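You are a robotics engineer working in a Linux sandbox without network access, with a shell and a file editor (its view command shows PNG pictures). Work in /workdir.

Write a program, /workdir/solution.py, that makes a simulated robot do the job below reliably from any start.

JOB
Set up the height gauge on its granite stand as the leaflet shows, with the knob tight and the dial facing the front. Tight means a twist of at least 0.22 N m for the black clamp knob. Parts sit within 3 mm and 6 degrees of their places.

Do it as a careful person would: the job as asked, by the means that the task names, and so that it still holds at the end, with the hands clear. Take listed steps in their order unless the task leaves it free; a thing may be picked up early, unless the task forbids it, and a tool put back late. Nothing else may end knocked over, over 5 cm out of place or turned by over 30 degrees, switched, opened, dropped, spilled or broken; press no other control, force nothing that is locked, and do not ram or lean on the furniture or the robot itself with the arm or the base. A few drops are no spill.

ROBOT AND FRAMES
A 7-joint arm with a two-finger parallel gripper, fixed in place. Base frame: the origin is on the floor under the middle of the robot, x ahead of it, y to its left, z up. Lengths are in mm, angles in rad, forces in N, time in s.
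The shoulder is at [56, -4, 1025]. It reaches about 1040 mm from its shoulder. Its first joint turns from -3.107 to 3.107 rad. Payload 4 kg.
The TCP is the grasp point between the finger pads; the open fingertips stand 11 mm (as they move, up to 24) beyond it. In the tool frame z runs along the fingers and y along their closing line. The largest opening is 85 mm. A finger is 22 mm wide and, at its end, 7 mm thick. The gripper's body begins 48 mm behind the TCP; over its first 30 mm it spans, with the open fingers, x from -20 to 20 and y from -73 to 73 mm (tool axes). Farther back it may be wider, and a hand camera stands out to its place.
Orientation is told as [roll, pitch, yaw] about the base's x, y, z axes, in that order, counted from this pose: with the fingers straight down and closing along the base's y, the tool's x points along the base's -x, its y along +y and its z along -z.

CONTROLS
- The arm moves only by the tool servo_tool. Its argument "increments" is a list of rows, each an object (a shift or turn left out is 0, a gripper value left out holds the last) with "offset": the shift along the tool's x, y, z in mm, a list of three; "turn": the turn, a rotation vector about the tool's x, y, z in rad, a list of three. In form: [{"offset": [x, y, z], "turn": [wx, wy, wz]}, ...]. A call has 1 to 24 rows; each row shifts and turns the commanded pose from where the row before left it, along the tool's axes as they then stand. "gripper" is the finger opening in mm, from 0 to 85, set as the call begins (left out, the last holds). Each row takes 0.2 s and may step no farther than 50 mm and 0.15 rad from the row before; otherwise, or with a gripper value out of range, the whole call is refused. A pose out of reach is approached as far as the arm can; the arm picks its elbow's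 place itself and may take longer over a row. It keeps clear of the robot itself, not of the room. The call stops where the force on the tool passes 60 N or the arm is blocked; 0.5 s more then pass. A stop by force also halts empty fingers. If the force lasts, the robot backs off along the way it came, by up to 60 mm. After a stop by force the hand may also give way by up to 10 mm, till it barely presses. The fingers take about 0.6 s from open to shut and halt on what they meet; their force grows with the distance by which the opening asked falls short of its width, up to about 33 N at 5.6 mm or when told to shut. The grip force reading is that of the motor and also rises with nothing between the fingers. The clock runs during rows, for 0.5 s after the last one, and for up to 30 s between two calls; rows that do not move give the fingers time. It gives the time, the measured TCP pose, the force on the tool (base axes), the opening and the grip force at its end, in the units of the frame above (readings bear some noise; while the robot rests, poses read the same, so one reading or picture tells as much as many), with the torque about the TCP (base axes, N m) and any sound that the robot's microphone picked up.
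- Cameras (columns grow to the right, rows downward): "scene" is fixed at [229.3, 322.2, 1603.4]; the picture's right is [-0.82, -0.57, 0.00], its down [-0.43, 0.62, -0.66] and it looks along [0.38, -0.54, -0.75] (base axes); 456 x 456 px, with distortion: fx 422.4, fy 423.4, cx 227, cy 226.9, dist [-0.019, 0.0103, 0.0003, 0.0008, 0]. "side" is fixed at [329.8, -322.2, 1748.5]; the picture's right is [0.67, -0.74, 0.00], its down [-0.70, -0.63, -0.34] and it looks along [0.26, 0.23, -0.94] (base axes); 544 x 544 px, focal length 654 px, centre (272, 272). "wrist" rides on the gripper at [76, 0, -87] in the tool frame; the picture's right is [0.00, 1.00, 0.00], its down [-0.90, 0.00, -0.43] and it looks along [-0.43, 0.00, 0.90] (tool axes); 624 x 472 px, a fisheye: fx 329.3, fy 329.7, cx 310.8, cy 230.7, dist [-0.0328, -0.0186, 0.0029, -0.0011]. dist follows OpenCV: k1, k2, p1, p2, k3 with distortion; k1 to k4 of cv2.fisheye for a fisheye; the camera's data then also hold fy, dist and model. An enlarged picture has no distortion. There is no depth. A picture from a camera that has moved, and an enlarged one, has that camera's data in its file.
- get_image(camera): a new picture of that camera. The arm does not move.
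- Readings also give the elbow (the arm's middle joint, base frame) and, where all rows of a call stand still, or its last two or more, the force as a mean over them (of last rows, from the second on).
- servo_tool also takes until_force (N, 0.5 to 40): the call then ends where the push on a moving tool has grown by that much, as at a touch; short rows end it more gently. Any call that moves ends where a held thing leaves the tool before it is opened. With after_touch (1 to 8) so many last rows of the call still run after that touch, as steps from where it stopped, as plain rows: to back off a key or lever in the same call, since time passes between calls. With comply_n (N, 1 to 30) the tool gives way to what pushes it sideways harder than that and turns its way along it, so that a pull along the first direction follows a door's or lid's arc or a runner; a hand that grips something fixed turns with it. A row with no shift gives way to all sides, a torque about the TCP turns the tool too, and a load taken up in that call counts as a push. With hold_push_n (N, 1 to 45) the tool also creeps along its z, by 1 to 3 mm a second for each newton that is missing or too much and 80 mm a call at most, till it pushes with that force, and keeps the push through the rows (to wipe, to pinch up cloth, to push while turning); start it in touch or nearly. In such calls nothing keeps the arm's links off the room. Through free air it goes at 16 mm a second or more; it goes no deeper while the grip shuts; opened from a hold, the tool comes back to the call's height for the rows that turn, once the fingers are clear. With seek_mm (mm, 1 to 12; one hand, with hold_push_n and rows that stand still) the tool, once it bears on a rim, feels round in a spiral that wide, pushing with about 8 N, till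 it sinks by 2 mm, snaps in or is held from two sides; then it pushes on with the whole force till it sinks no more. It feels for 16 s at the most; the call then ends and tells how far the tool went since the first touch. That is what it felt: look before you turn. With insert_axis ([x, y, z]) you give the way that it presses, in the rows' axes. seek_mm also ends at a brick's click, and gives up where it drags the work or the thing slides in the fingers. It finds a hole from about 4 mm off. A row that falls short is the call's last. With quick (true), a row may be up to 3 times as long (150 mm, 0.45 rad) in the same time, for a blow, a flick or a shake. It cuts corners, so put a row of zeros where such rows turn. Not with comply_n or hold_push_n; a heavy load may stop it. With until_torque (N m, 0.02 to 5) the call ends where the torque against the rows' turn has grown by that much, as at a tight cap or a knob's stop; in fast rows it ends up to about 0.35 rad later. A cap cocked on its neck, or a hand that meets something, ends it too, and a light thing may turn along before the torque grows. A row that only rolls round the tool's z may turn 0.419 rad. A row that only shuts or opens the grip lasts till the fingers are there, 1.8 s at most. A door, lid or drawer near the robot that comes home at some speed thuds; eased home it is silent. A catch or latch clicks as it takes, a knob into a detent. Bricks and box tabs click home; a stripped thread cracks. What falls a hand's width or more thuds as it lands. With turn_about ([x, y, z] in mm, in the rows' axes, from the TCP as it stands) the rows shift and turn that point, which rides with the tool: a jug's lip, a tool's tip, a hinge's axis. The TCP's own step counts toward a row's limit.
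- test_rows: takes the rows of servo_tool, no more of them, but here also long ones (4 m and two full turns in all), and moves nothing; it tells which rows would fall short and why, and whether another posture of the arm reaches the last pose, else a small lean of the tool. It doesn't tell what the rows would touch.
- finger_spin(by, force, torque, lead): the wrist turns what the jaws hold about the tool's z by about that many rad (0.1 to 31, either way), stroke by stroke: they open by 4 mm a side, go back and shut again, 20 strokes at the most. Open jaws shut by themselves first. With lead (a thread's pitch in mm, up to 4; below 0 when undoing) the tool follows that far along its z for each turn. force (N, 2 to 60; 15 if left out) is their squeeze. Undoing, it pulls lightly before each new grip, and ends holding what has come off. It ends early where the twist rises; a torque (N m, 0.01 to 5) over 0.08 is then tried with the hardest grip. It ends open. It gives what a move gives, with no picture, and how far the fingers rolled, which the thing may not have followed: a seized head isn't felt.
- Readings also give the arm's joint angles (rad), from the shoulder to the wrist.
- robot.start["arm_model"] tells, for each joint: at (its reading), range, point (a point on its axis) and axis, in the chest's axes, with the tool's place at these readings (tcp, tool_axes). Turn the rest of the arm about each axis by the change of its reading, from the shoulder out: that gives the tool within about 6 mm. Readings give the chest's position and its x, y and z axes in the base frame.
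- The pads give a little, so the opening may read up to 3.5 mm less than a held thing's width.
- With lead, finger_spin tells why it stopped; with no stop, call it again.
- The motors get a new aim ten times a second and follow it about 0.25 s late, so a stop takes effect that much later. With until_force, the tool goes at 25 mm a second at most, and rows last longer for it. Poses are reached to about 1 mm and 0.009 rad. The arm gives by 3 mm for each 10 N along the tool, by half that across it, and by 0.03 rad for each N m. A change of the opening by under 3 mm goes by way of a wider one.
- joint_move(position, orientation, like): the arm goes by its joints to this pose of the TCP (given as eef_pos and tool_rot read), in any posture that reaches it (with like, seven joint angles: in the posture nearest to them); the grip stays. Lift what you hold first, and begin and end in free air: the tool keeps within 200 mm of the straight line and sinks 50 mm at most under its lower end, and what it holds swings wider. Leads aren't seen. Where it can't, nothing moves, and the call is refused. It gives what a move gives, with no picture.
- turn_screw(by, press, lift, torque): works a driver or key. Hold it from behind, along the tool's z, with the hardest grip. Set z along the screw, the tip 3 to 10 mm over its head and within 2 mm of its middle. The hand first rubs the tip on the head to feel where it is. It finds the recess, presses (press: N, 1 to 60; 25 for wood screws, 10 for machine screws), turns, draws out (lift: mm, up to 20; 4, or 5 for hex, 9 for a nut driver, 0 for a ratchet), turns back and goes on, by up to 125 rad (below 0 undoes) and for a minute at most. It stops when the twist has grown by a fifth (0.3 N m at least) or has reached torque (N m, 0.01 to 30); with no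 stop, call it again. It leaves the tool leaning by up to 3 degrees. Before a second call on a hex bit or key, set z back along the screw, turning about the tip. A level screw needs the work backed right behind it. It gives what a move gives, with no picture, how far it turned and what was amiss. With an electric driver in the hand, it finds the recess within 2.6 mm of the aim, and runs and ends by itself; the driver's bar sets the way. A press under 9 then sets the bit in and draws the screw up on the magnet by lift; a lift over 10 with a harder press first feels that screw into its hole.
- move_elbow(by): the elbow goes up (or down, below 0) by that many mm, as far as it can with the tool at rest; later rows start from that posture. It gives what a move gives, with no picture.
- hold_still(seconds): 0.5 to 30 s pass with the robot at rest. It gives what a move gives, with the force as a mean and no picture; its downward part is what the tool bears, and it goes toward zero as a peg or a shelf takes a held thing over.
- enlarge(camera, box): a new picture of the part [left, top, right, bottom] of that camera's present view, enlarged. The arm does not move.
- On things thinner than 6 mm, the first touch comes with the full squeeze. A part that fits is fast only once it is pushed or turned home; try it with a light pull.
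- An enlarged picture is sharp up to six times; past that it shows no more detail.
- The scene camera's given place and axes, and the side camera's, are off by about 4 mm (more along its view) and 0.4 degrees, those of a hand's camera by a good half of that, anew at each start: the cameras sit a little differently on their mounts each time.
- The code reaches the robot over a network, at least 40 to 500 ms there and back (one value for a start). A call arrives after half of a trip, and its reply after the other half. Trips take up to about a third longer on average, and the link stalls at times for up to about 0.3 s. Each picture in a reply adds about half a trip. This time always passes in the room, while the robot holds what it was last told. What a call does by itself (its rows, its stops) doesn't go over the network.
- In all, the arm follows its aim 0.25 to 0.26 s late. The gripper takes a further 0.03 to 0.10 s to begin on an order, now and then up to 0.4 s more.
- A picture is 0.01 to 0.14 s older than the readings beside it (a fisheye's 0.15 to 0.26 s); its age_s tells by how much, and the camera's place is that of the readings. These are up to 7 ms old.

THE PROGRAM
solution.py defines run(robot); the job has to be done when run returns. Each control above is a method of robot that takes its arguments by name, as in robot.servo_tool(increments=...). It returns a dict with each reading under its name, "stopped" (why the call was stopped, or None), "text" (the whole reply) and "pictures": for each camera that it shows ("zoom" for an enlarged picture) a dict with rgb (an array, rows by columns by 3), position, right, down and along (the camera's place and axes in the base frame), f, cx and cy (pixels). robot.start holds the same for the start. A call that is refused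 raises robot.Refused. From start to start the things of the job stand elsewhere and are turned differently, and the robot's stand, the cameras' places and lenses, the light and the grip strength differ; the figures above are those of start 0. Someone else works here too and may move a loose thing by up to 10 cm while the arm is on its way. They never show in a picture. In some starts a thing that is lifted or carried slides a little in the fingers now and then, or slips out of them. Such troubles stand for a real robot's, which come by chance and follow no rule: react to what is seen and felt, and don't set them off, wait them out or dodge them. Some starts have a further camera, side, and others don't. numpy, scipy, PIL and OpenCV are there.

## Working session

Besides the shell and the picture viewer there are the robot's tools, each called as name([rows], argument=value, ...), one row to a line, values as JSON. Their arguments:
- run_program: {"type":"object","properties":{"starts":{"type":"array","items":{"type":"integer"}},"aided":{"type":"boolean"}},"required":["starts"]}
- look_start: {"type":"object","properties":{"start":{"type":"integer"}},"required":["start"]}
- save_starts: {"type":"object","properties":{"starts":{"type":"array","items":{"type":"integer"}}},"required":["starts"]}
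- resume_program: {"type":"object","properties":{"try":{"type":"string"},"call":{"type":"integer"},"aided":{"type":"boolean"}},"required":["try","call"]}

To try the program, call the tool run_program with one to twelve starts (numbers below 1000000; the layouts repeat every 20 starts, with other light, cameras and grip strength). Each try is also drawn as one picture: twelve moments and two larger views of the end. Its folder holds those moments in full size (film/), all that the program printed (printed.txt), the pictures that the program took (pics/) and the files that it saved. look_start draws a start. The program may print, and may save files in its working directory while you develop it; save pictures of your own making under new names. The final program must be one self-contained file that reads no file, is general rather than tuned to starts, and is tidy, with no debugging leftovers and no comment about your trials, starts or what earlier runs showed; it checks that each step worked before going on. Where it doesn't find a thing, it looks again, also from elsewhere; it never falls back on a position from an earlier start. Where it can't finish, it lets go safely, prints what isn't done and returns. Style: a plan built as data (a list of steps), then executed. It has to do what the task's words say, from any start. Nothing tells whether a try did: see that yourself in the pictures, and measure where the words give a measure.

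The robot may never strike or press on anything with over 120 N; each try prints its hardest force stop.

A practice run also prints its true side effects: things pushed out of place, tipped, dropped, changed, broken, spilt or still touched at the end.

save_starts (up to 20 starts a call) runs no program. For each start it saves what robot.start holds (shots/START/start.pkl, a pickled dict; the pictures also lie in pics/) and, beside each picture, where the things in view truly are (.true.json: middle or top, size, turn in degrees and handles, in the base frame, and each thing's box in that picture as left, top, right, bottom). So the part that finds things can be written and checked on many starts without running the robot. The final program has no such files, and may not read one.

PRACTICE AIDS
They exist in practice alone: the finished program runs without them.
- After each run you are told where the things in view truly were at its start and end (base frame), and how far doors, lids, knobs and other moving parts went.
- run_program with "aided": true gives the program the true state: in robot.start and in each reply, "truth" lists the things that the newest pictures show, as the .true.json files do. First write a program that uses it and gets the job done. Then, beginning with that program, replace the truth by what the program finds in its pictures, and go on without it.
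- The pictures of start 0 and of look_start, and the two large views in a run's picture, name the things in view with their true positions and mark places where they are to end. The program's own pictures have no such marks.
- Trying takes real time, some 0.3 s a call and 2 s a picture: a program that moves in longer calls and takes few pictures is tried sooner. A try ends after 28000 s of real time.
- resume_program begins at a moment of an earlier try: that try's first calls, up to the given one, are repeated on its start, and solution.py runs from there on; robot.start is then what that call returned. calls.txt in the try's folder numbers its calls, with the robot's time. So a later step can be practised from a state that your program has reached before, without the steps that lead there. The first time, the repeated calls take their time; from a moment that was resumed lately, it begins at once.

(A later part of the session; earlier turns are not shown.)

```bash
cd /workdir && cat src/d_motion.py src/e_grips.py
```

```text
# ---------------------------------------------------------------- moving

FINGERS_DOWN = frame(axes=np.diag([-1.0, 1, -1]))

Hold = namedtuple("Hold", "cost width pose")  # pose: the hand in the frame of the part


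class Trouble(Exception):
    """Something did not go as planned."""


def hand_pose(coordinates):
    """The pose of the tool from its place (3 numbers), its lean (2) and its yaw."""
    return frame(coordinates[:3]) @ turn(np.r_[coordinates[3:5], 0]) @ turn(UP * coordinates[5]) @ FINGERS_DOWN


@functools.cache
def hand_skin(opening):
    """Points on the hand, in the tool's frame."""
    return np.vstack([solid.skin(6) for solid in finger_solids(opening)] + [s.skin(14) for s in WRIST_SOLIDS])


class Reach:
    """How the arm stands, elbow up, at a pose of the tool."""

    def __init__(self, start):
        points = np.array(start["arm_model"]["point"] + [start["arm_model"]["tcp"]])
        self.shoulder = np.r_[points[0, :2], points[1, 2]] + start["chest position"]
        self.upper, self.fore, self.wrist = np.linalg.norm(np.diff(points[1::2], axis=0), axis=1)
        self.longest = self.upper + self.fore

    def to_wrist(self, pose):
        return pose[:3, 3] - self.wrist * pose[:3, 2] - self.shoulder

    def azimuth(self, point):
        return np.arctan2(*(point - self.shoulder)[1::-1])

    def posture(self, pose):
        """The stretch from shoulder to wrist, and the three angles of the wrist."""
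        out = self.to_wrist(pose)
        stretch, side = np.linalg.norm(out), unit(np.cross(UP, out))
        cosine = np.clip((self.fore ** 2 + stretch ** 2 - self.upper ** 2) / (2 * self.fore * stretch), -1, 1)
        forearm = (cosine * out + np.sqrt(1 - cosine ** 2) * np.cross(side, out)) / stretch
        hinge = unit(np.cross(forearm, pose[:3, 2]))
        swivel, bend = np.arccos(np.clip([hinge @ side, forearm @ pose[:3, 2]], -1, 1))
        return stretch, swivel, bend, np.arctan2(hinge @ pose[:3, 0], -hinge @ pose[:3, 1])

    def strain(self, pose):
        """A cost: small where the arm is at ease, infinite where it can't go."""
        stretch, swivel, bend, roll = self.posture(pose)
        spare = self.longest - stretch
        if spare < 3 or stretch < 265 or swivel > 1.7 or not 0.12 < bend < 1.99 or abs(roll) > 2.85:
            return np.inf
        return (6 * ramp(spare, 25, 3) + 3 * ramp(bend, 0.3, 0.12) + 2 * ramp(swivel, 0.7, 1.7)
                + 0.15 * abs(roll) + 3 * ramp(abs(roll), 2.3, 2.85))

    def coordinates(self, pose):
        """The numbers for hand_pose, with the yaw counted so that the wrist never winds past its stop."""
        lean = swing(-UP, pose[:3, 2])
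        level = turn(-lean) @ pose @ FINGERS_DOWN
        rough = self.azimuth(self.shoulder + self.to_wrist(pose)) + PI + self.posture(pose)[3]
        return np.r_[pose[:3, 3], lean[:2], rough + wrap(np.arctan2(level[1, 0], level[0, 0]) - rough)]

    def within(self, pose, spare):
        """The pose, drawn level toward the shoulder or pushed off it as far as the arm needs."""
        out = self.to_wrist(pose)
        level = np.hypot(*out[:2])
        least, most = np.sqrt(np.maximum(np.array([270, self.longest - spare]) ** 2 - out[2] ** 2, 1))
        return frame(out * [1, 1, 0] * (np.clip(level, least, most) / level - 1)) @ pose


class Bench:
    """What is known of the bench: its height, the things on it and the leaflets behind them."""

    def __init__(self, height):
        self.height, self.poses, self.last_seen, self.boards = height, {}, {}, []
        self.grid, self.mat = None, False

    def lose(self, thing):
        self.last_seen[thing] = thing.centre(self.poses.pop(thing))

    def add_mat(self, overview):
        self.grid, self.mat = overview.grid, self.mat | overview.mat

    def add_board(self, a, b):
        """A leaflet rises from its lower edge a to b, leaning away from the robot."""
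        axes = np.c_[np.cross(unit(b - a), UP), unit(b - a), UP]
        sheet = box((0, 60), (-15, np.linalg.norm(b - a) + 15), (0, 305))
        self.boards.append(sheet.moved(frame(a, axes) @ turn(Y * 0.42)))

    def solids(self, *but):
        return [solid for thing, pose in self.poses.items() if thing not in but for solid in thing.at(pose)]

    def room(self, points, *but):
        """The least distance, up to 40 mm, from some points to the bench and all that is on it."""
        return min(points[:, 2].min() - self.height, self.gap(points, *but))

    def gap(self, points, *but):
        """The least distance, up to 40 mm, from some points to what is on the bench."""
        least, middle = 40, (points.min(0) + points.max(0))[None] / 2
        radius = np.linalg.norm(np.ptp(points, axis=0)) / 2
        for solid in self.solids(*but) + self.boards:
            if solid.distance(middle)[0] < radius + least:
                near = points[((points - solid.pose[:3, 3]) ** 2).sum(1) < (np.linalg.norm(solid.half) + 40) ** 2]
                least = min(least, solid.distance(near).min(initial=40))
        return least

    def floors(self, eye, point, *but):
        """The heights of the bench and of the tops that a line of sight passes closely."""
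        tops = [self.height]
        for solid in self.solids(*but):
            top = solid.pose[2, 3] + solid.half[2]
            crossing = eye + (point - eye) * (top + 10 - eye[2]) / (point[2] - eye[2])
            if solid.pose[2, 2] > 0.98 and solid.half[0] > 9 and solid.distance(crossing[None])[0] < 25:
                tops += [top] if min(abs(top - other) for other in tops) > 16 else []
        return tops

    def free_spots(self, reach, count, *but):
        """Places on bare mat, with room around them and within easy reach."""
        mat = cv2.morphologyEx(np.uint8(self.mat), cv2.MORPH_CLOSE, np.ones((2, 2)))
        bare = cv2.distanceTransform(mat, cv2.DIST_L2, 5)[::4, ::4].ravel() * Overview.PITCH
        points = self.grid[::4, ::4].reshape(-1, 3) * [1, 1, 0] + UP * self.height
        room = np.min([solid.distance(points) for solid in self.solids(*but) + self.boards], 0)
        middle = np.mean([pose[:3, 3] for pose in self.poses.values()], 0)
        score = (np.minimum(room, 130) + 3 * np.minimum(np.minimum(bare, room), 60)
                 - 0.5 * np.abs(np.linalg.norm((points - reach.shoulder)[:, :2], axis=1) - 510)
                 - 0.4 * np.linalg.norm((points - middle)[:, :2], axis=1))
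        spots = []
        for _ in range(count):
            spots.append(points[score.argmax()])
            score[np.linalg.norm(points - spots[-1], axis=1) < 110] = -np.inf
        return spots

    def way_out(self, thing, pose):
        """How far a thing has to rise from a pose to be clear of everything."""
        lift = 8
        while lift < 170 and self.room(place(raised(pose, lift), thing.skin), thing) < 6:
            lift += 2
        return lift


class Hand:
    """The arm and its gripper.  aim is the pose that the motors are told, pose the one measured."""

    def __init__(self, robot, bench):
        self.robot, self.bench, self.reach = robot, bench, Reach(robot.start)
        self.load, self.load_pose, self.load_width = None, None, 0
        self.note(robot.start)
        self.aim = self.pose

    def note(self, reply):
        axes = Rotation.from_euler("xyz", reply["tool_rot"]).as_matrix()
        self.pose = frame(reply["eef_pos"], axes) @ FINGERS_DOWN
        self.opening, self.force = reply["gripper_width"], np.array(reply["contact_force"])
        self.reply, self.at_rest = reply, False
        if self.load and self.opening < 4:
            lost, self.load, self.aim = self.load, None, self.pose
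            self.bench.last_seen[lost] = lost.centre(self.pose @ self.load_pose)
            raise Trouble(f"the {lost.name} slipped out of the fingers")

    def take(self, part, hold):
        self.load, self.load_pose, self.load_width = part, inverse(hold.pose), hold.width

    def hold(self):
        return Hold(0, self.load_width, inverse(self.load_pose))

    def rest(self):
        if not self.at_rest:
            self.note(self.robot.hold_still(seconds=0.5))
            self.at_rest = True

    def step_through(self, poses, **options):
        """One call that leads through some poses; tells whether it ran to its end."""
        steps = [inverse(a) @ b for a, b in zip([self.aim] + poses, poses)]
        rows = [{"offset": step[:3, 3].tolist(), "turn": rotation_vector(step).tolist()} for step in steps]
        self.note(self.robot.servo_tool(increments=rows, **options))
        self.aim = self.pose if self.reply["stopped"] else poses[-1]
        return not self.reply["stopped"]

    def insist(self, poses):
        if not self.step_through(poses):
            raise Trouble(f"a move was stopped: {self.reply['stopped']}")

    def set_opening(self, opening):
        self.step_through([self.aim] * 3, gripper=float(min(opening, 85)))

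    def line_to(self, start, goal, spare=3):
        """Poses at small steps from start to goal."""
        a, b = self.reach.coordinates(start), self.reach.coordinates(goal)
        count = int(max(np.linalg.norm((b - a)[:3]) / 16, np.linalg.norm((b - a)[3:]) / 0.06)) + 1
        return [self.reach.within(hand_pose(a + (b - a) * t), spare) for t in np.linspace(0, 1, count + 1)[1:]]

    def follow(self, path):
        """Goes along a line of poses, easing in and out."""
        pace = 1.2 if self.load else 0.7  # rows for each step
        for piece in np.array_split(np.arange(len(path)), int(pace * len(path) / 22) + 1):
            known = np.array([self.reach.coordinates(pose) for pose in [self.aim] + [path[i] for i in piece]])
            known[:, 5] = np.unwrap(known[:, 5])
            times = np.linspace(0, 1, min(int(pace * len(piece)) + 4, 25))[1:]
            marks = (3 - 2 * times) * times ** 2 * len(piece)
            eased = np.array([np.interp(marks, np.arange(len(known)), column) for column in known.T]).T
            self.insist([hand_pose(row) for row in eased])

    def room(self, pose, *but):
        """How far the hand and its load would be from everything else."""
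        points = hand_skin(round(self.opening))
        if self.load:
            points = np.vstack([points, place(self.load_pose, self.load.skin)])
        return self.bench.room(place(pose, points), *but)

    def route(self, goal):
        """Lines of poses that lead to the goal: straight, or up, across and down."""
        ends = self.aim, goal
        lowest = min(end[2, 3] for end in ends)
        tight = min(min(self.room(end) for end in ends) - 1.5, 8)
        spare = min(12, *(self.reach.longest - self.reach.posture(end)[0] for end in ends))
        best = np.inf, None, -np.inf
        heights = np.arange(lowest, max(lowest + 100, self.bench.height + 400), 35)
        for height, rise in itertools.product(heights, (raised, backed)):
            tops = [self.reach.within(rise(end, height - end[2, 3]), spare) if height > end[2, 3] + 5 else end
                    for end in ends]
            if rise is backed and max(end[2, 2] for end in ends) < -0.97:
                continue
            corners = [ends[0], *tops, goal]
            legs = [self.line_to(a, b, spare) for a, b in zip(corners, corners[1:]) if a is not b]
            rooms = np.array([self.room(pose) for leg in legs for pose in leg])
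            crowding = (ramp(rooms, 30, 0) ** 3).sum()
            cost = crowding + 0.015 * len(rooms) + 100 * max(0, tight - rooms.min())
            if cost < best[0]:
                best = cost, legs, rooms.min()
            if cost > best[0] + 0.3 and best[2] > tight or crowding == 0:
                break
        if best[2] < min(tight, 1):
            raise Trouble("there is no free way")
        return best[1]

    def travel(self, goal):
        self.aim = self.pose
        for leg in self.route(goal):
            self.follow(leg)
        if apart(self.pose, goal)[0] > 12:
            raise Trouble("the arm fell short")

    def settle(self, goal, point=UP * 0, tolerance=0.6):
        """Corrects the aim till a point that rides with the tool is where the goal has it."""
        for _ in range(6):
            error = place(goal, point) - place(self.pose, point)
            angle = rotation_vector(goal @ inverse(self.pose))
            askew = np.linalg.norm(angle) > 0.011
            if np.linalg.norm(error * [1, 1, 0.5]) < tolerance and not askew:
                return
            if np.linalg.norm(error) > 15 or np.linalg.norm(angle) > 0.14:
                raise Trouble("the hand is far off its aim")
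            gain = 1 - 0.7 / max(np.linalg.norm(error), 1.4)
            self.insist([frame(error * gain) @ turn(angle * 0.7 * askew, place(self.aim, point)) @ self.aim])

    def slide(self, vector, force, step=4):
        """Shifts the hand in short steps; tells whether it got there before meeting the force."""
        count = int(np.clip(np.ceil(np.linalg.norm(vector) / step), 1, 24))
        aim, start, way = self.aim, self.pose[:3, 3], unit(vector)
        if self.step_through([frame(vector * (i + 1) / count) @ aim for i in range(count)], until_force=force):
            return True
        self.aim = frame(way * (way @ (self.pose[:3, 3] - start))) @ aim
        return False

    def feel(self, width, push):
        """Presses down and feels round for a hole."""
        down = -UP @ self.pose[:3, :3]
        self.step_through([self.aim] * 2, hold_push_n=push, seek_mm=width, insert_axis=down.tolist())
        self.aim = self.pose

    def spin(self, angle, torque, lead):
        """Turns what is between the fingers, stroke by stroke, and lets go; tells why it stopped early."""
        self.load = None
        self.note(self.robot.finger_spin(by=angle, force=25, torque=torque, lead=lead))
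        self.aim = self.pose
        return self.reply["stopped"]

    def rise(self, height):
        if self.pose[2, 3] < height:
            self.travel(self.reach.within(raised(self.pose, height - self.pose[2, 3]), 20))

    def is_twisted(self):
        """Whether the arm has left the posture that Reach describes."""
        joints = self.reply["joint angles"]
        return joints[5] < 0 or abs(joints[4]) > 2 or abs(joints[6]) > 2.95 or abs(joints[2]) > 1.2

    def straighten(self, goal):
        """Rises clear and takes the posture with the elbow up at the goal."""
        self.rise(goal[2, 3])
        angles = Rotation.from_matrix((goal @ FINGERS_DOWN)[:3, :3]).as_euler("xyz")
        self.note(self.robot.joint_move(position=goal[:3, 3].tolist(), orientation=angles.tolist(),
                                        like=[0, 0.2, 0, 1.4, 0, 1.5, 0]))
        self.aim = self.pose


class Camera:
    """Takes the pictures of the hand camera."""

    def __init__(self, robot, hand):
        self.robot, self.hand, self.lens = robot, hand, Lens()
        self.sample = robot.start["pictures"]["wrist"]
        self.seat = inverse(hand.pose) @ View(self.sample, self.lens, []).given

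    def view(self, picture, past_load=True):
        hand = self.hand
        solids = finger_solids(hand.opening) + (hand.load.at(hand.load_pose) if hand.load and past_load else [])
        return View(picture, self.lens, [solid.moved(hand.pose) for solid in solids])

    def hand_at(self, view):
        """The hand's pose as the picture tells it, which is finer than its reading."""
        return view.given @ inverse(self.seat)

    def whole(self):
        self.hand.rest()
        return self.view(self.robot.get_image(camera="wrist")["pictures"]["wrist"])

    def close_up(self, points, margin, past_load=True):
        """An enlarged picture of those of some points that are ahead, and a margin in mm around them."""
        self.hand.rest()
        points = place(inverse(self.hand.pose @ self.seat), points)
        ahead = unit(points)[:, 2]
        points = points[ahead > min(0.82, ahead.max() - 0.2)]
        size = np.array(self.sample["rgb"].shape[1::-1])
        pixels = np.clip(project(self.sample, points), 0, size)
        border = margin * self.sample["f"] / np.linalg.norm(points.mean(0))
        side = int(np.clip(np.ptp(pixels, axis=0).max() + 2 * border, 100, 400))
        corner = np.clip((pixels.min(0) + pixels.max(0) - side) / 2, 0, size - side).astype(int)
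        reply = self.robot.enlarge(camera="wrist", box=[*corner.tolist(), *(corner + side).tolist()])
        return self.view(reply["pictures"]["zoom"], past_load)

    def lookout(self, point, height):
        """A pose of the hand at a height, with the camera looking down on the bench around a point."""
        reach = self.hand.reach
        azimuth = reach.azimuth(point)
        side = np.array([np.sin(azimuth), -np.cos(azimuth)])
        pose = hand_pose(np.r_[point[:2], height, side * 0.44, azimuth + PI])
        return reach.within(frame((pose - pose @ self.seat)[:3, 3] * [1, 1, 0]) @ pose, 30)

    def viewpoint(self, thing, pose, distance, roll=0.0, lean=0.1, not_from=()):
        """A pose of the hand that shows the thing well, near to a wished roll and outward lean,
        and not from some directions."""
        reach, centre = self.hand.reach, thing.centre(pose)
        azimuth = reach.azimuth(centre)
        side = np.array([np.sin(azimuth), -np.cos(azimuth)])
        target = place(self.seat, np.array([0, -0.1, 1]) * distance)
        points, others = place(pose, thing.skin[::7]), self.hand.bench.solids(thing)
        options = []
        for yaw, tip, extra in itertools.product(np.linspace(-2, 2, 11), np.linspace(-0.15, 0.6, 6), (1, 1.3)):
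            option = hand_pose(np.r_[centre, side * tip, azimuth + PI + yaw]) @ frame(-target * extra)
            eye = (option @ self.seat)[:3, 3]
            cost = reach.strain(option) + abs(yaw - roll) + 3 * abs(tip - lean) + 3 * extra
            cost += sum(15 * ramp(np.linalg.norm(unit(eye - centre) - way), 0.5, 0.1) for way in not_from)
            options.append((cost + 10 * (1 - in_sight(points, eye, others).mean()), option))
        for cost, option in sorted(options, key=lambda entry: entry[0]):
            if cost < np.inf and self.hand.room(option) > 25:
                return option
        raise Trouble(f"the {thing.name} can't be looked at")


# ---------------------------------------------------------------- choosing grips

FINGER_ROOM, APPROACH = 18, 55
ANYHOW, ASLANT, ON_AXIS = (1.25, 0.35, 60), (1.25, 0.85, 60), (0.06, 0.06, 2)  # limits of a Station

Move = namedtuple("Move", "cost hold start end")
NO_MOVE = Move(np.inf, None, None, None)


@functools.cache
def holds_of(part):
    """All the ways to have the part between the fingers."""
    holds = []
    for rank, (grip, width, bites) in enumerate(part.grips):
        palm = hand_skin(min(width + FINGER_ROOM, 85))
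        palm = palm[palm[:, 2] < -44]
        for lean, (depth, aside) in itertools.product(np.arange(48) * PI / 24, bites):
            pose = grip @ turn(Y * lean) @ FINGERS_DOWN @ shift(aside, 0, depth - fingertip(width))
            skin = place(inverse(pose), part.skin)
            if (min(solid.distance(place(pose, palm)).min() for solid in part.solids) > 3
                    and min(solid.distance(skin).min() for solid in finger_solids(width + 1)) > 0):
                holds.append(Hold(0.4 * rank + 0.25 * (bites[0][0] - depth + abs(aside)), width, pose))
    return holds


class Station:
    """A pose at which a part may be taken or left, and what each hold costs there.

    limits bound the tilt of the fingers, the tilt of their closing line, and how
    far the pads are beside the part's middle.  A station in the part's seat has a
    heading, counted from the right one.  afterwards is where the part ends if left here.
    """

    def __init__(self, hand, part, pose, limits=ANYHOW, heading=None):
        self.hand, self.part, self.pose, self.limits, self.heading = hand, part, pose, limits, heading
        self.lift, self.efforts, self.afterwards = hand.bench.way_out(part, pose), {}, self
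        count = 1 if not part.is_round else 24 if abs(pose[2, 2]) > 0.97 else 2
        self.spun = np.array([pose @ turn(UP * 2 * PI * k / count) for k in range(count)])
        self.least = np.array([self.grips(hold)[0].min(initial=np.inf) for hold in holds_of(part)])

    def grips(self, hold):
        """The poses of the hand that a hold allows here, each with a cost that leaves out reach and room."""
        grips = self.spun @ hold.pose
        leans, slants = np.arccos(np.clip(-grips[:, 2, 2], -1, 1)), np.abs(grips[:, 2, 1])
        pads = grips[:, :3, 3] + grips[:, :3, 2] * (fingertip(hold.width) - 8)
        levers = np.linalg.norm((pads - self.part.centre(self.pose))[:, :2], axis=1)
        allowed = (np.c_[leans, slants, levers] < self.limits).all(1)
        return (hold.cost / 2 + 2 * leans + 5 * leans ** 3 + 10 * slants + levers / 15)[allowed], grips[allowed]

    def rate(self, hold, margin=0.0):
        """The whole cost of a hold here, and the hand in the part's frame."""
        reach, best = self.hand.reach, (np.inf, None)
        options = [(cost + max(reach.strain(grip), reach.strain(raised(grip, self.lift))), grip)
                   for cost, grip in zip(*self.grips(hold))]
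        for cost, grip in sorted(options, key=lambda option: option[0]):
            if cost < best[0] and (total := cost + self.crowding(grip, hold.width, margin)) < best[0]:
                best = total, inverse(self.pose) @ grip
        return best

    def effort(self, index):
        if index not in self.efforts:
            self.efforts[index] = self.rate(holds_of(self.part)[index], margin=1.2)
        return self.efforts[index]

    def crowding(self, grip, width, margin):
        """A cost for the hand's nearness to other things as it comes, grips and lifts; infinite within the margin."""
        bench, away = self.hand.bench, self.hand.reach.within(backed(grip, APPROACH), 3)
        points = np.vstack([hand_skin(min(width + FINGER_ROOM, 85)), hand_skin(width)])
        tips, gap = points[:, 2] > -12, 40
        if place(grip, points)[:, 2].min() < bench.height + margin:
            return np.inf
        for pose in (grip, backed(grip, APPROACH / 2), away, raised(grip, self.lift)):
            gap = min(gap, bench.gap(place(pose, points[~tips]), self.part))
            if min(gap - 1, bench.gap(place(pose, points[tips]), self.part)) < margin:
                return np.inf
        return 4 * ramp(gap, 20, 2)


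def link(start, end):
    """The easiest move of a part from one station to another in one grip."""
    best, bounds = NO_MOVE, start.least + end.least
    for index in np.argsort(bounds):
        if bounds[index] >= best.cost:
            break
        pick_cost, pick = start.effort(index)
        if pick_cost + end.least[index] < best.cost and (cost := pick_cost + end.effort(index)[0]) < best.cost:
            best = Move(cost, holds_of(start.part)[index]._replace(pose=pick), start, end)
    return best


def first_move(starts, goal, make_stations):
    """The first move on the shortest way from one of the starts to the goal, by way of other stations if need be."""
    def onward(origins):
        moves = [(link(origin, station), cost) for origin in origins for cost, station in reached]
        return min((move._replace(cost=move.cost + cost) for move, cost in moves), key=lambda move: move.cost)

    reached, others = [(0, goal)], None
    while reached:
        move = onward(starts)
        if move.hold:
            return move
        others = make_stations() if others is None else others
        costs = [(onward([station.afterwards]).cost, station) for station in others]
        reached = [(cost, station) for cost, station in costs if cost < np.inf]
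        others = [station for cost, station in costs if cost == np.inf]
    raise Trouble(f"no grip brings the {goal.part.name} to its place")
```

```bash
cd /workdir && cat src/f_job.py
```

```text
# ---------------------------------------------------------------- finding things

BENCH_HEIGHT = 740  # a first guess; it is measured at the stand
LOOKOUTS = [hand_pose(np.array([x, y, z, 0, -lean, PI + yaw])) for x, y, z, lean, yaw in (
    (440, 0, 1090, 0.44, 0), (440, -220, 1090, 0.44, 0), (440, 220, 1090, 0.44, 0),
    (620, -200, 1070, 0.44, -0.3), (620, 150, 1070, 0.44, 0.3), (360, -120, 1070, 0.1, 0), (360, 180, 1070, 0.1, 0))]
STAND_VIEWS = [(380, 0, 0.45), (280, 1.6, 0.3), (240, 0, 0), (240, 0, 0.6), (280, -1.6, 0.3)]  # distance, roll, lean
GOOD_SHARE = 0.55  # of a thing's edges that a picture has to show

Seat = namedtuple("Seat", "pose entry rest")  # on the stand; the heights over it where the part enters and stops
SEATS = {ANVIL: Seat(SOCKET @ shift(z=28), 10, 0), SLEEVE: Seat(COLUMN @ shift(z=38), 131, 0),
         ARM: Seat(COLUMN @ shift(z=146), 23, 0), KNOB: Seat(COLUMN @ shift(z=170), 12, 7.7),
         DIAL: Seat(SOCKET @ shift(z=201.5), 40, 0)}


class Finder:
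    """Keeps the poses of the things up to date.  fitted has those of the parts on the stand, in its frame."""

    def __init__(self, hand, camera):
        self.hand, self.camera, self.bench = hand, camera, hand.bench
        self.poses, self.fitted, self.view = self.bench.poses, {}, None

    def seat_of(self, part):
        seat = self.poses[STAND] @ SEATS[part].pose
        if part is DIAL:
            seat[:2, 3] = (self.poses[ARM] @ DIAL_HOLE)[:2, 3]
        return seat

    def rest_of(self, part, heading=0.0):
        """Where a part stops when it is put into its seat."""
        return raised(self.seat_of(part), SEATS[part].rest) @ turn(UP * heading)

    def shape(self, thing):
        return STAND.carrying(self.fitted.items()) if thing is STAND else thing

    def record(self, thing, pose):
        self.poses[thing] = pose
        if thing is STAND:
            self.poses.update({part: pose @ seat for part, seat in self.fitted.items()})
        elif thing in self.fitted:
            self.fitted[thing] = inverse(self.poses[STAND]) @ pose

    def lose(self, thing):
        for lost in [thing, *self.fitted] if thing is STAND else [thing]:
            self.bench.lose(lost)

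    def overview(self, lookout):
        self.hand.travel(lookout)
        overview = Overview(self.camera.whole(), self.bench.height)
        self.bench.add_mat(overview)
        return overview

    def guesses(self, thing, overview, least, on_stand=False):
        """Poses at which the colours of an overview fit the thing, the best first."""
        spots = [(spot, self.bench.height) for spot in overview.spots(thing, self.bench.solids(thing))]
        if thing is DIAL and HOLDER in self.poses:
            spots.append((place(self.poses[HOLDER], UP * 65), self.bench.height))
        if on_stand:
            tops = place(self.poses[STAND], np.array(list(itertools.product((-48, 0, 48), (-42, 0, 42), [38]))))
            spots += [(top + UP * 10, top[2]) for top in tops]
        ranked = [match_colours(self.shape(thing), overview.view, spot, floor, coarse=2)[0] for spot, floor in spots]
        return [pose for colour_fit, pose, _ in sorted(ranked, key=lambda entry: -entry[0])
                if colour_fit > least and overview.view.shows(place(pose, thing.skin)).mean() > 0.6]

    def identify(self, thing, guess, views, floors):
        fit = recognise(views, self.shape(thing), thing.centre(guess), floors, self.bench.solids(thing))
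        if fit.share > (0.45 if thing is HOLDER else GOOD_SHARE):
            self.record(thing, fit.pose)
            return True
        return False

    def spot(self, thing, overview):
        """Tries the likeliest places of an overview for the thing, each in a close-up."""
        return any(self.identify(thing, guess, [self.camera.close_up(place(guess, thing.skin), 35)],
                                 [self.bench.height]) for guess in self.guesses(thing, overview, 0.62)[:2])

    def examine(self, part, guess):
        """Looks from two sides for a part that may lie anyhow near a guess."""
        views = []
        self.poses[part] = guess
        try:
            for _ in range(2):
                ways = [unit(view.eye - part.centre(guess)) for view in views] + [UP]
                self.hand.travel(self.camera.viewpoint(part, guess, 200 + 1.6 * part.radius, not_from=ways))
                views.append(self.camera.close_up(place(guess, part.skin), 35))
        finally:
            del self.poses[part]
        return self.identify(part, guess, views, self.bench.floors(views[0].eye, part.centre(guess)))

    def measure(self, thing, play=None):
        """Fits a thing anew from where the hand is; tells whether it is still there."""
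        pose, others = self.poses[thing], self.bench.solids(thing)
        self.view = self.camera.close_up(place(pose, thing.skin), 12)
        fit = refit([self.view], thing, pose, others, play or (ON_FLOOR if thing is STAND else LOOSE))
        flat = thing.alike(thing.laid(fit.pose, self.bench.height), fit.pose)
        if thing is not STAND and apart(flat, fit.pose)[0] < 8:
            flat = polish([self.view], thing, flat, frame(thing.centre(flat)), ON_FLOOR, others)
            fit = flat if flat.share > 0.9 * fit.share else fit
        if fit.share > GOOD_SHARE:
            self.record(thing, thing.alike(fit.pose, pose))
        return fit.share > GOOD_SHARE

    def confirm(self, thing):
        """Goes near and measures the thing."""
        self.hand.travel(self.camera.viewpoint(thing, self.poses[thing], 150 + 1.6 * thing.radius, not_from=[UP]))
        return self.measure(thing)

    def find(self, thing):
        """Makes sure of a thing's pose; searches for it where it is gone."""
        if thing in self.poses:
            pose = self.poses[thing]
            if pose[2, 2] > 0.998 and self.confirm(thing):
                return
            self.lose(thing)
            if thing is not STAND and self.examine(thing, pose):
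                return
        self.search(thing)

    def search(self, thing):
        """Looks where the thing was seen last, then from one lookout after another."""
        lookouts, tried, last = LOOKOUTS, [], self.bench.last_seen.get(thing)
        self.hand.rise(LOOKOUTS[-1][2, 3])
        if last is not None:
            if thing is not STAND and self.has_dropped_in(thing, last):
                return
            lookouts = [self.camera.lookout(last, LOOKOUTS[0][2, 3])] + lookouts
        for lookout in lookouts:
            overview = self.overview(lookout)
            if thing is STAND:
                if self.spot(STAND, overview):
                    return
                continue
            if thing is DIAL:
                self.spot(HOLDER, overview)
            guesses = [guess for guess in self.guesses(thing, overview, 0.55, on_stand=True)
                       if all(np.linalg.norm(thing.centre(guess) - other) > 20 for other in tried)]
            for guess in guesses[:2]:
                if self.examine(thing, guess):
                    return
                tried.append(thing.centre(guess))
        raise Trouble(f"the {thing.name} is not found")

    def has_dropped_in(self, part, last):
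        """Whether a part that was last seen near its seat sits there."""
        pose = self.rest_of(part)
        if np.linalg.norm((part.centre(pose) - last)[:2]) < 120:
            self.poses[part] = pose
            if self.confirm(part):
                return True
            del self.poses[part]
        return False

    def survey(self):
        """Looks the whole bench over."""
        missing = [STAND, HOLDER, TILE, ARM, SLEEVE, ANVIL, KNOB, DIAL]
        for count, lookout in enumerate(LOOKOUTS):
            if count >= 3 and set(missing) <= {HOLDER, TILE}:
                return
            overview = self.overview(lookout)
            for ends in overview.boards * (count < 3):
                self.bench.add_board(*ends)
            missing = [thing for thing in missing if not self.spot(thing, overview)]

    def calibrate(self):
        """Finds how the camera sits on the hand from several views of the stand."""
        lens, views, poses = self.camera.lens, [], []
        if STAND not in self.poses:
            self.search(STAND)
        for distance, roll, lean in STAND_VIEWS:
            self.hand.travel(self.camera.viewpoint(STAND, self.poses[STAND], distance, roll, lean))
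            if not self.measure(STAND, (20, 20, 10, 0.02, 0.02, 0.5)):
                self.lose(STAND)
                raise Trouble("the stand is not where it was")
            views.append(self.view)
            poses.append(inverse(self.view.pose) @ self.poses[STAND])

        def misfit(x):
            stand = frame(x[6:9]) @ turn(UP * x[9])
            errors = [inverse(stand) @ view.given @ twist(x[:6]) @ pose for view, pose in zip(views, poses)]
            return np.r_[x[:3] / 20, x[3:6] * 10, np.ravel([[e[:3, 3], rotation_vector(e) * 50] for e in errors])]

        stand = self.poses[STAND]
        x = least_squares(misfit, np.r_[np.zeros(6), stand[:3, 3], np.arctan2(stand[1, 0], stand[0, 0])]).x
        lens.mount, stand, others = twist(x[:6]), frame(x[6:9]) @ turn(UP * x[9]), self.bench.solids(STAND)
        stand = fit_edges(views, STAND, stand, stand, (20, 20, 5, 0.001, 0.001, 0.5), others,
                          (1.5, 1, 1, 0.7, 0.6, 0.6), mount_play=[2] * 3 + [0.005] * 3)
        if min(edge_quality([view], STAND, stand, others)[0] for view in views) < GOOD_SHARE:
            lens.mount = HERE
            raise Trouble("the views of the stand disagree")
        self.poses[STAND], self.bench.height = stand, stand[2, 3]

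    def measure_load(self):
        """Fits the held part, which may have slid or tipped between the pads."""
        hand, part = self.hand, self.hand.load
        points = place(hand.pose @ hand.load_pose, part.skin)
        views = [self.camera.close_up(np.vstack([points, points + 20 * hand.pose[:3, 2]]), 12, past_load=False)]
        tool = self.camera.hand_at(views[0])
        pose, axes = tool @ hand.load_pose, tool @ shift(z=fingertip(hand.opening) - 10)
        slid = [rough for tip in (0.05, 0.4) for rough in
                explore(views, part, frame(13 * tool[:3, 2]) @ pose, axes, (12, 0, 23, 0, tip, 0), 1.2)]
        poses = [explore(views, part, rough, axes, (3, 0, 3, 0, 0.1, 0), 0.6, count=1)[0] for rough in [pose] + slid]
        kept = polish(views, part, pose, axes, UNMOVED)
        fit = best_of(polish(views, part, near, axes, IN_HAND) for near in [pose] + poses)
        fit = fit if fit.merit > 1.05 * kept.merit else kept
        if fit.share > 0.5:
            hand.load_pose = inverse(tool) @ fit.pose


# ---------------------------------------------------------------- the job

HOME = hand_pose(np.array([440, 0, 1120, 0, 0, PI]))
CLEAR_HEIGHT, HOVER = 1000, 30
PITCH, CATCH, TIGHT = 1.25, 6, 0.32  # the knob's thread, the turn that starts it, and its twist in N m
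HEADINGS = np.arange(12) * PI / 6
ATTEMPTS, MOVES = 6, 6


class Job:
    def __init__(self, robot):
        self.mishaps = Trouble, robot.Refused, ValueError, LookupError
        self.bench = Bench(BENCH_HEIGHT)
        self.hand = Hand(robot, self.bench)
        self.finder = Finder(self.hand, Camera(robot, self.hand))
        self.poses = self.bench.poses

    # ---- where the parts go

    def is_seated(self, part, headroom=0):
        error = inverse(self.finder.seat_of(part)) @ self.poses[part]
        offset = error[:3, 3] - UP * np.clip(error[2, 3], 0, headroom)
        tilt = np.linalg.norm(swing(UP, error[:3, 2]))
        yaw = 0 if part.is_round else abs(np.arctan2(error[1, 0], error[0, 0]))
        return np.linalg.norm(offset) < 2.5 and tilt < 0.075 and yaw < 0.06

    def seat_station(self, part, heading=0.0):
        limits = ON_AXIS if part is KNOB else ANYHOW
        return Station(self.hand, part, self.finder.rest_of(part, heading), limits, heading)

    def spare_stations(self, part):
        """Places where a part can be left, to be taken in another grip."""
        stations, rests = [], {ARM: ARM.rests[:1], DIAL: DIAL.rests[1:3]}.get(part, part.rests)
        for spot in self.bench.free_spots(self.hand.reach, 2, part):
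            for rest, count in rests:
                for heading in HEADINGS[:count]:
                    pose = frame(spot) @ turn(UP * heading) @ frame(-part.centre(rest) * [1, 1, 0]) @ rest
                    stations.append(Station(self.hand, part, pose))
                    if part is ARM:  # set down on an edge, it tips flat
                        stations.append(Station(self.hand, ARM, ARM.on(pose @ turn(Y * -0.75), spot[2]), ASLANT))
                        stations[-1].afterwards = stations[-2]
        return stations

    def plan_move(self, part):
        def other_stations():
            headings = HEADINGS[1:] if part is DIAL else []
            return self.spare_stations(part) + [self.seat_station(part, heading) for heading in headings]

        starts = [Station(self.hand, part, part.tidied(self.poses[part]) @ twin) for twin in part.twins]
        return first_move(starts, self.seat_station(part), other_stations)

    # ---- handling the parts

    def grip(self, part, hold, play=LOOSE):
        hand, reach = self.hand, self.hand.reach
        hand.set_opening(hold.width + FINGER_ROOM)
        hand.travel(reach.within(backed(self.poses[part] @ hold.pose, APPROACH), 5))
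        if not self.finder.measure(part, play):
            raise Trouble(f"the {part.name} is not where it was")
        grip = self.poses[part] @ hold.pose
        near = reach.within(backed(grip, APPROACH - 15), 5)
        hand.follow(hand.line_to(hand.aim, near))
        hand.settle(near, tolerance=1.5)
        if not hand.slide(grip[:3, 3] - near[:3, 3], 6):
            raise Trouble(f"the fingers met something on the way to the {part.name}")
        hand.settle(grip, tolerance=0.8)
        hand.set_opening(0)
        if not -4.5 < hand.opening - hold.width < 2:
            raise Trouble(f"the fingers missed the {part.name}")

    def pick(self, part, move):
        self.poses[part] = move.start.pose
        self.grip(part, move.hold)
        self.bench.lose(part)
        self.hand.take(part, move.hold)
        self.lift()
        self.finder.measure_load()

    def lift(self):
        """Draws the held part up till it is free, or lets go where it sticks."""
        hand, part = self.hand, self.hand.load
        if not hand.slide(UP * self.bench.way_out(part, hand.pose @ hand.load_pose), 15):
            self.release()
            raise Trouble(f"the {part.name} sticks")

    def hover(self, station):
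        """Carries the held part to above a station, if its grip allows; gives the hand's pose there."""
        hand = self.hand
        _, put = station.rate(hand.hold())
        if put is None:
            return None
        hand.load_pose = inverse(put)
        hand.travel(hand.reach.within(raised(station.pose @ put, station.lift + HOVER), 8))
        self.finder.measure_load()
        return station.pose @ put

    def insert(self, part, heading):
        """Brings the held part into its seat; tells whether it went in."""
        finder, is_confirmed = self.finder, False
        for _ in range(5):
            station = self.seat_station(part, heading)
            planned = self.hover(station)
            if planned is None:
                break
            if not (finder.measure(STAND) or is_confirmed):
                finder.find(STAND)
                is_confirmed = True
                continue
            if part is DIAL:
                finder.measure(ARM, ON_FLOOR)
            seat = finder.rest_of(part, heading)
            distance, angle = apart(planned, seat @ inverse(self.hand.load_pose))
            if distance < 5 and angle < 0.07 and len(station.grips(self.hand.hold())[0]):
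                if self.lower(part, seat, station.lift):
                    return True
                self.lift()
                is_confirmed = False
        return False

    def lower(self, part, seat, lift):
        """Lowers the held part till it bears on its seat, feeling for the hole where it meets the rim."""
        hand = self.hand
        goal, tip = seat @ inverse(hand.load_pose), place(hand.load_pose, UP * part.skin[:, 2].min())
        above = hand.reach.within(raised(goal, lift + HOVER), 8)
        near = raised(goal, SEATS[part].entry - SEATS[part].rest + 2.5)
        hand.settle(above, tip, 1.5)
        if not hand.slide(near[:3, 3] - above[:3, 3], 6):
            return False
        hand.settle(near, tip)
        for _ in range(3):
            if hand.slide(UP * -8, 10, step=1) and hand.slide(UP * (min(goal[2, 3] - hand.pose[2, 3], 0) - 10), 8):
                return False
            if hand.pose[2, 3] > goal[2, 3] + 2.5:
                hand.feel(4, 10)
            if hand.pose[2, 3] < goal[2, 3] + 2.5:
                return hand.pose[2, 3] > goal[2, 3] - 6
        return False

    def put_down(self, wished=None):
        """Sets the held part on the mat: at a wished station, or else at the easiest one."""
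        hand, part = self.hand, self.hand.load
        if not (wished and wished.rate(hand.hold())[0] < np.inf):
            wished = min(self.spare_stations(part), key=lambda station: station.rate(hand.hold())[0])
        if self.hover(wished) is not None:
            hand.follow(hand.line_to(hand.aim, raised(wished.pose @ inverse(hand.load_pose), wished.lift + 5)))
        self.let_go()

    def let_go(self):
        """Lowers the held part till it touches, and opens the fingers."""
        hand, part = self.hand, self.hand.load
        height = place(hand.pose @ hand.load_pose, part.skin)[:, 2].min() - self.bench.height
        hand.slide(UP * -(height + 8), 3, step=1.5)
        self.release()

    def release(self):
        hand = self.hand
        if hand.load:
            self.poses[hand.load], hand.load = hand.pose @ hand.load_pose, None
        hand.set_opening(hand.opening + FINGER_ROOM)
        hand.follow(hand.line_to(hand.aim, backed(hand.aim, APPROACH)))

    def spin_knob(self, angle):
        """Turns the knob on its thread; tells whether that made it tight."""
        height = self.hand.pose[2, 3]
        stop = self.hand.spin(angle, TIGHT, PITCH)
        self.poses[KNOB] = raised(self.poses[KNOB], self.hand.pose[2, 3] - height)
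        return "twist" in (stop or "")

    # ---- the steps of the plan

    def start(self):
        self.hand.straighten(HOME)
        self.hand.set_opening(85)
        self.finder.survey()

    def measure_stand(self):
        self.finder.calibrate()

    def find_missing(self):
        for part in SEATS:
            if part not in self.poses:
                self.finder.search(part)

    def fit(self, part):
        """Moves a part, in as many grips as it takes, till it is seen in its seat."""
        finder = self.finder
        for _ in range(MOVES):
            if STAND not in self.poses:
                finder.search(STAND)
            finder.find(part)
            if self.is_seated(part, SEATS[part].rest):
                if part is not KNOB:
                    finder.fitted[part] = SEATS[part].pose
                return
            move = self.plan_move(part)
            self.pick(part, move)
            if move.end.heading is None:
                self.put_down(move.end)
            elif self.insert(part, move.end.heading):
                self.leave_in_seat(part, move.end.heading)
            else:
                self.put_down()
        raise Trouble(f"the {part.name} does not come to sit right")

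    def leave_in_seat(self, part, heading):
        """Lets go of a part in its seat; the knob is first started on its thread."""
        if part is KNOB:
            self.poses[KNOB] = self.finder.rest_of(KNOB)
            self.spin_knob(CATCH)
        self.release()
        if not self.finder.measure(STAND):
            self.bench.lose(part)
            self.finder.find(STAND)
        self.poses[part] = self.finder.rest_of(part, heading)

    def tighten(self):
        """Starts the knob on its thread, takes it anew on the axis, and turns it till the twist rises."""
        self.fit(KNOB)
        self.poses[KNOB] = frame(self.poses[KNOB][:3, 3])
        station = Station(self.hand, KNOB, self.poses[KNOB], ON_AXIS)
        self.grip(KNOB, first_move([station], station, list).hold, ON_FLOOR)
        lowest = self.finder.seat_of(KNOB)[2, 3] - 2.5
        tight = any(self.spin_knob(31) for _ in range(8) if self.poses[KNOB][2, 3] > lowest)
        self.release()
        self.finder.find(KNOB)
        if not (tight and self.is_seated(KNOB)):
            raise Trouble("the knob does not draw tight")
        self.finder.fitted[KNOB] = SEATS[KNOB].pose
        self.finder.find(STAND)
        self.finder.measure(ARM, ON_FLOOR)

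    def withdraw(self):
        self.hand.travel(HOME)

    # ---- carrying out the plan

    def recover(self):
        """After trouble: sets down what is held, and gets the hand clear."""
        hand = self.hand
        stages = [(lambda: hand.load, self.lift), (lambda: hand.load, self.put_down), (lambda: hand.load, self.let_go),
                  (lambda: hand.room(hand.pose) < 20 or hand.opening < 15, self.release),
                  (lambda: True, lambda: hand.rise(CLEAR_HEIGHT)), (hand.is_twisted, lambda: hand.straighten(HOME))]
        for is_needed, stage in stages:
            hand.aim = hand.pose
            with contextlib.suppress(*self.mishaps):
                if is_needed():
                    stage()

    def attempt(self, name, action, arguments):
        for _ in range(ATTEMPTS):
            try:
                action(self, *arguments)
                return True
            except self.mishaps as mishap:
                print(f"{name}: {mishap}")
                self.recover()
        return False


PLAN = [
    ("look the bench over", Job.start, ()),
    ("measure the stand", Job.measure_stand, ()),
    ("find all the parts", Job.find_missing, ()),
    ("put the anvil into the socket", Job.fit, (ANVIL,)),
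    ("put the sleeve over the column", Job.fit, (SLEEVE,)),
    ("put the arm onto the column", Job.fit, (ARM,)),
    ("screw the knob on tight", Job.tighten, ()),
    ("put the dial gauge into the arm, facing the front", Job.fit, (DIAL,)),
    ("take the hand away", Job.withdraw, ()),
]


def run(robot):
    job = Job(robot)
    for index, step in enumerate(PLAN):
        if not job.attempt(*step):
            print("Not done: " + "; ".join(name for name, _, _ in PLAN[index:]))
            return
    print("The height gauge is set up.")
```

```bash
cd /workdir && cat dev/debug.py build.sh dev/L.sh dev/sum.sh dev/ed.py
```

```text
# ======== DEBUG WRAPPER (not part of the final program)
import time as _time, pickle as _pickle, traceback as _tb
from PIL import Image as _Image
np.set_printoptions(suppress=True, linewidth=200, precision=2)
_log = open('log.txt', 'w'); _S = dict(T={}, clock=0, n=0, pics=0, job=None, faults=[])
_N = {STAND:'granite gauge stand',ANVIL:'round anvil',ARM:'blue gauge arm',KNOB:'black clamp knob',DIAL:'dial gauge',SLEEVE:'brass height sleeve',HOLDER:'gauge holder',TILE:'anvil holder'}
_NN = {k.name: v for k, v in _N.items()}
def _L(*a): _print('%3d %6.1f' % (_S['n'], _S['clock']), *a, file=_log, flush=True)
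_print = print
def print(*a, **k):
    _print(*a, **k); _L('PRINT', *a)
def _desc(th, pose):
    if pose is None: return 'None'
    s = '%s yaw %.1f tilt %.1f' % (th.centre(pose), np.degrees(np.arctan2(pose[1,0], pose[0,0])), np.degrees(np.arccos(np.clip(pose[2,2], -1, 1))))
    t = _S['T'].get(_NN[th.name])
    if t: s += ' | true %s %s %s' % (t['centre'], t['yaw'], t['tilt'])
    return s
class _Robot:
    def __init__(s, r): s._r = r; s.start = r.start; s.Refused = r.Refused; s._take(r.start)
    def _take(s, r):
        if r.get('truth'): _S['T'].update({t['name']: t for t in r['truth']})
        _S['clock'] = r.get('clock', _S['clock'])
    def __getattr__(s, name):
        f = getattr(s._r, name)
        def g(**k):
            if _S['n'] > _S.get('cap', 650): raise SystemError('call cap')
            r = f(**k); _S['n'] += 1; s._take(r)
            if name not in ('enlarge', 'get_image', 'hold_still') and 'eef_pos' in r:
                kk = {a: (len(b) if a == 'increments' else b) for a, b in k.items()}
                _L('   .', name[:6], *kk.items(), 'p', r['eef_pos'], 'F', r['contact_force'], 'T', r['wrist_torque'], 'w', r['gripper_width'], 'STOP' if r['stopped'] else '')
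                x = {a: b for a, b in r.items() if a not in ('pictures','truth','text','eef_pos','tool_rot','contact_force','wrist_torque','joint angles','elbow','chest position','chest axes','clock','stopped','gripper_width','grasp_force','mean force') and not a.startswith(('joints allow', 'stopped in'))}
                if x or (r['stopped'] and 'as was asked' not in r['stopped']): _L('   TEXT', x, (r['stopped'] or '')[:90])
            return r
        return g
def _draw(views, thing, pose, others, tag):
    ims = []
    for view in views:
        im = np.array(view.picture['rgb']).copy()
        if pose is not None:
            pts, n, g, seen = edge_gaps(view, thing, pose, 1.2, others)
            for p, ok in zip(view.project(pts), seen & (np.abs(g) < .45)): cv2.circle(im, (int(p[0]*16), int(p[1]*16)), 18, (0,255,0) if ok else (255,0,0), -1, cv2.LINE_AA, 4)
        ims.append(cv2.resize(im, (600, 600), interpolation=cv2.INTER_AREA))
    im = np.hstack(ims); name = 'f%03d_%s_%s' % (_S['n'], thing.name.split()[-1], tag)
    cv2.putText(im, name, (5, 20), 0, .7, (255, 255, 0), 2)
    _Image.fromarray(im).save(name + '.jpg', quality=85)
    if _S.get('dump') or tag == 'exa':
        S = lambda ss: [(s.pose, s.half, s.is_round) for s in ss]
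        _pickle.dump(dict(pictures=[v.picture for v in views], mount=views[0].lens.mount, mat=views[0].lens.mat, hands=[S(v.hand) for v in views], others=S(others), pose=pose, thing=thing.name, handpose=_S['job'].hand.pose, T=dict(_S['T']), args=_S.get('args')), open(name + '.pkl', 'wb'))
_recognise = recognise
def recognise(views, thing, spot, floors, others):
    t = _time.process_time(); fit = _recognise(views, thing, spot, floors, others); _S['args'] = spot, floors
    _L('recognise', thing.name, len(views), 'share %.2f merit %.2f' % (fit.share, fit.merit), _desc(thing, fit.pose), 'cpu %.1f' % (_time.process_time() - t)); _draw(views, thing, fit.pose, others, 'rec' if len(views) < 2 else 'exa')
    return fit
def _wrap(cls, name, after=None):
    f = getattr(cls, name)
    def g(self, *a, **k):
        t = _time.process_time()
        _L('>>', name, *[x.name if isinstance(x, Thing) else x for x in a if isinstance(x, (Thing, int, float))])
        try: r = f(self, *a, **k)
        except Exception as e:
            if not getattr(e, '_seen', 0): _L('!!', name, repr(e) if isinstance(e, Trouble) else 'Error ' + _tb.format_exc()[-900:]); e._seen = 1
            raise
        if after: _L('<<', name, after(self, a, r), 'cpu %.1f' % (_time.process_time() - t))
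        return r
    g.__name__ = name
    setattr(cls, name, g)
def _six(p): return '%s %s' % (p[:3, 3], np.degrees(rotation_vector(p)))
_measure = Finder.measure
def _dmeasure(self, thing, *a, **k):
    ok = _measure(self, thing, *a, **k); pose = self.poses[thing]; others = self.bench.solids(thing)
    _L('fit' if ok else 'FIT FAILED', thing.name, '%.2f n %d' % edge_quality([self.view], thing, pose, others), _desc(thing, pose)); _draw([self.view], thing, pose, others, 'fit')
    return ok
Finder.measure = _dmeasure
_close = Camera.close_up
def _dclose(self, *a, **k): _S['view'] = _close(self, *a, **k); return _S['view']
Camera.close_up = _dclose
_ml = Finder.measure_load
def _measure_load(self):
    h = self.hand; b = h.load_pose; _ml(self); v = _S['view']; pose = self.camera.hand_at(v) @ h.load_pose
    _L('load' if h.load_pose is not b else 'LOAD FIT FAILED', '%.2f n %d' % edge_quality([v], h.load, pose), 'change', place(h.load_pose, h.load.middle) - place(b, h.load.middle), np.degrees(rotation_vector(h.load_pose @ inverse(b))), _desc(h.load, pose)); _draw([v], h.load, pose, (), 'load')
Finder.measure_load = _measure_load
_wrap(Finder, 'calibrate', lambda s, a, r: 'mount %s bench %.2f %s' % (_six(s.camera.lens.mount), s.bench.height, _desc(STAND, s.poses[STAND])))
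_wrap(Job, 'plan_move', lambda s, a, r: 'cost %.2f w %d pick %s %s to %s %s' % (r.cost, r.hold.width, s.hand.reach.coordinates(r.start.pose @ r.hold.pose), np.array(s.hand.reach.posture(r.start.pose @ r.hold.pose)), r.end.heading, _desc(a[0], r.end.pose).split('|')[0]))
_settle = Hand.settle
def _dsettle(self, goal, *a, **k):
    n = _S['n']; pt = a[0] if a else UP * 0; e0 = place(self.pose, pt) - place(goal, pt); r = _settle(self, goal, *a, **k)
    _L('settled in', _S['n'] - n, 'from', e0, 'to', place(self.pose, pt) - place(goal, pt), np.degrees(rotation_vector(self.pose @ inverse(goal))), 'aim off', self.aim[:3, 3] - self.pose[:3, 3])
    return r
Hand.settle = _dsettle
for _n in ('grip', 'pick', 'insert', 'release', 'tighten', 'put_down', 'recover', 'let_go', 'hover', 'lift', 'fit', 'start', 'withdraw'): _wrap(Job, _n)
_wrap(Job, 'lower', lambda s, a, r: r)
for _n in ('search', 'find', 'examine', 'has_dropped_in', 'survey'): _wrap(Finder, _n)
_wrap(Hand, 'straighten'); _wrap(Hand, 'feel')
PLAN = [(a, getattr(Job, b.__name__), *c) for a, b, *c in PLAN]
_init = Job.__init__
def _dinit(self, robot): _S['job'] = self; _init(self, robot)
Job.__init__ = _dinit
# fault injection: (part word, method after which the fingers open, nth time, extra rise, pitch)
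_FAULTS = {}
def _fault(job, where):
    h = job.hand
    for f in _S['faults']:
        if h.load and f[0] in h.load.name and f[1] == where:
            _S['faults'].remove(f); _L('FAULT', f)
            if where == 'lift': h.follow(h.line_to(h.aim, h.reach.within(raised(turn(np.array(f[3]), h.aim[:3, 3]) @ h.aim, f[2]), 10)))
            else: h.follow(h.line_to(h.aim, h.reach.within(frame(f[2]) @ h.aim, 10)))
            h.step_through([h.aim] * 3, gripper=85.); h.step_through([h.aim] * 5, gripper=0.)
_lift, _hover = Job.lift, Job.hover
def _flift(self): _lift(self); _fault(self, 'lift')
def _fhover(self, station): r = _hover(self, station); _fault(self, 'hover'); return r
Job.lift, Job.hover = _flift, _fhover
_run = run
def run(robot):
    try: _run(_Robot(robot))
    except Exception:
        _L(_tb.format_exc()); _print(_tb.format_exc()[-600:])
    j = _S['job']; T = _S['T']
    if T.get(_N[STAND]):
        st = frame(T[_N[STAND]]['centre']) @ turn(UP * np.radians(T[_N[STAND]]['yaw'])) @ shift(z=-91); out = []
        for th in SEATS:
            t = T.get(_N[th])
            if t: out.append('%s %s t%d%s' % (th.name.split()[-1][:5], np.round(place(inverse(st), np.array(t['centre'])) - th.centre(SEATS[th].pose)).astype(int).tolist(), t['tilt'], '' if th.is_round else ' y%d' % np.degrees(wrap(np.radians(t['yaw'] - T[_N[STAND]]['yaw'])))))
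        _L('TRUE', *out)
    for th in (ANVIL, SLEEVE, ARM, KNOB, DIAL):
        try: _L('END', th.name, _six(inverse(j.finder.seat_of(th)) @ j.poses[th]))
        except KeyError: pass
    _L('cpu', _time.process_time())
#!/bin/bash
# ./build.sh [final|dump]
cd /workdir
cat src/a_geometry.py src/b_things.py src/c_vision.py src/d_motion.py src/e_grips.py src/f_job.py > solution.py
if [ "$1" != final ]; then cat dev/debug.py >> solution.py; fi
if [ "$1" = dump ]; then echo "_S['dump'] = True" >> solution.py; fi
python -m py_compile solution.py && wc -l solution.py
#!/bin/bash
W=${W:-210} /workdir/dev/lg.sh /workdir/runs/$1 $2 $3 | sed "s/('until_force',/(uf/; s/('gripper',/(g/"
#!/bin/bash
# sum.sh NNN : one summary per start
for d in /workdir/runs/$1_start*; do echo "== $(basename $d) $(tail -1 $d/log.txt | tr -s ' ')"; grep -a "PRINT\|TRUE\|Error\|FAILED\|>> feel\|>> put_down\|lower False" $d/log.txt | grep -av "TEXT\|is set up" | tr -s ' ' | cut -c1-${W:-150}; done
def sub(path, old, new, count=1):
    s=open(path).read()
    assert s.count(old)>=1, (path, old)
    if count==1: assert s.count(old)==1, (path, old, s.count(old))
    open(path,'w').write(s.replace(old,new))
A,B,C,D,E,F=['/workdir/src/'+n+'.py' for n in ('a_geometry','b_things','c_vision','d_motion','e_grips','f_job')]
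G='/workdir/dev/debug.py'
```

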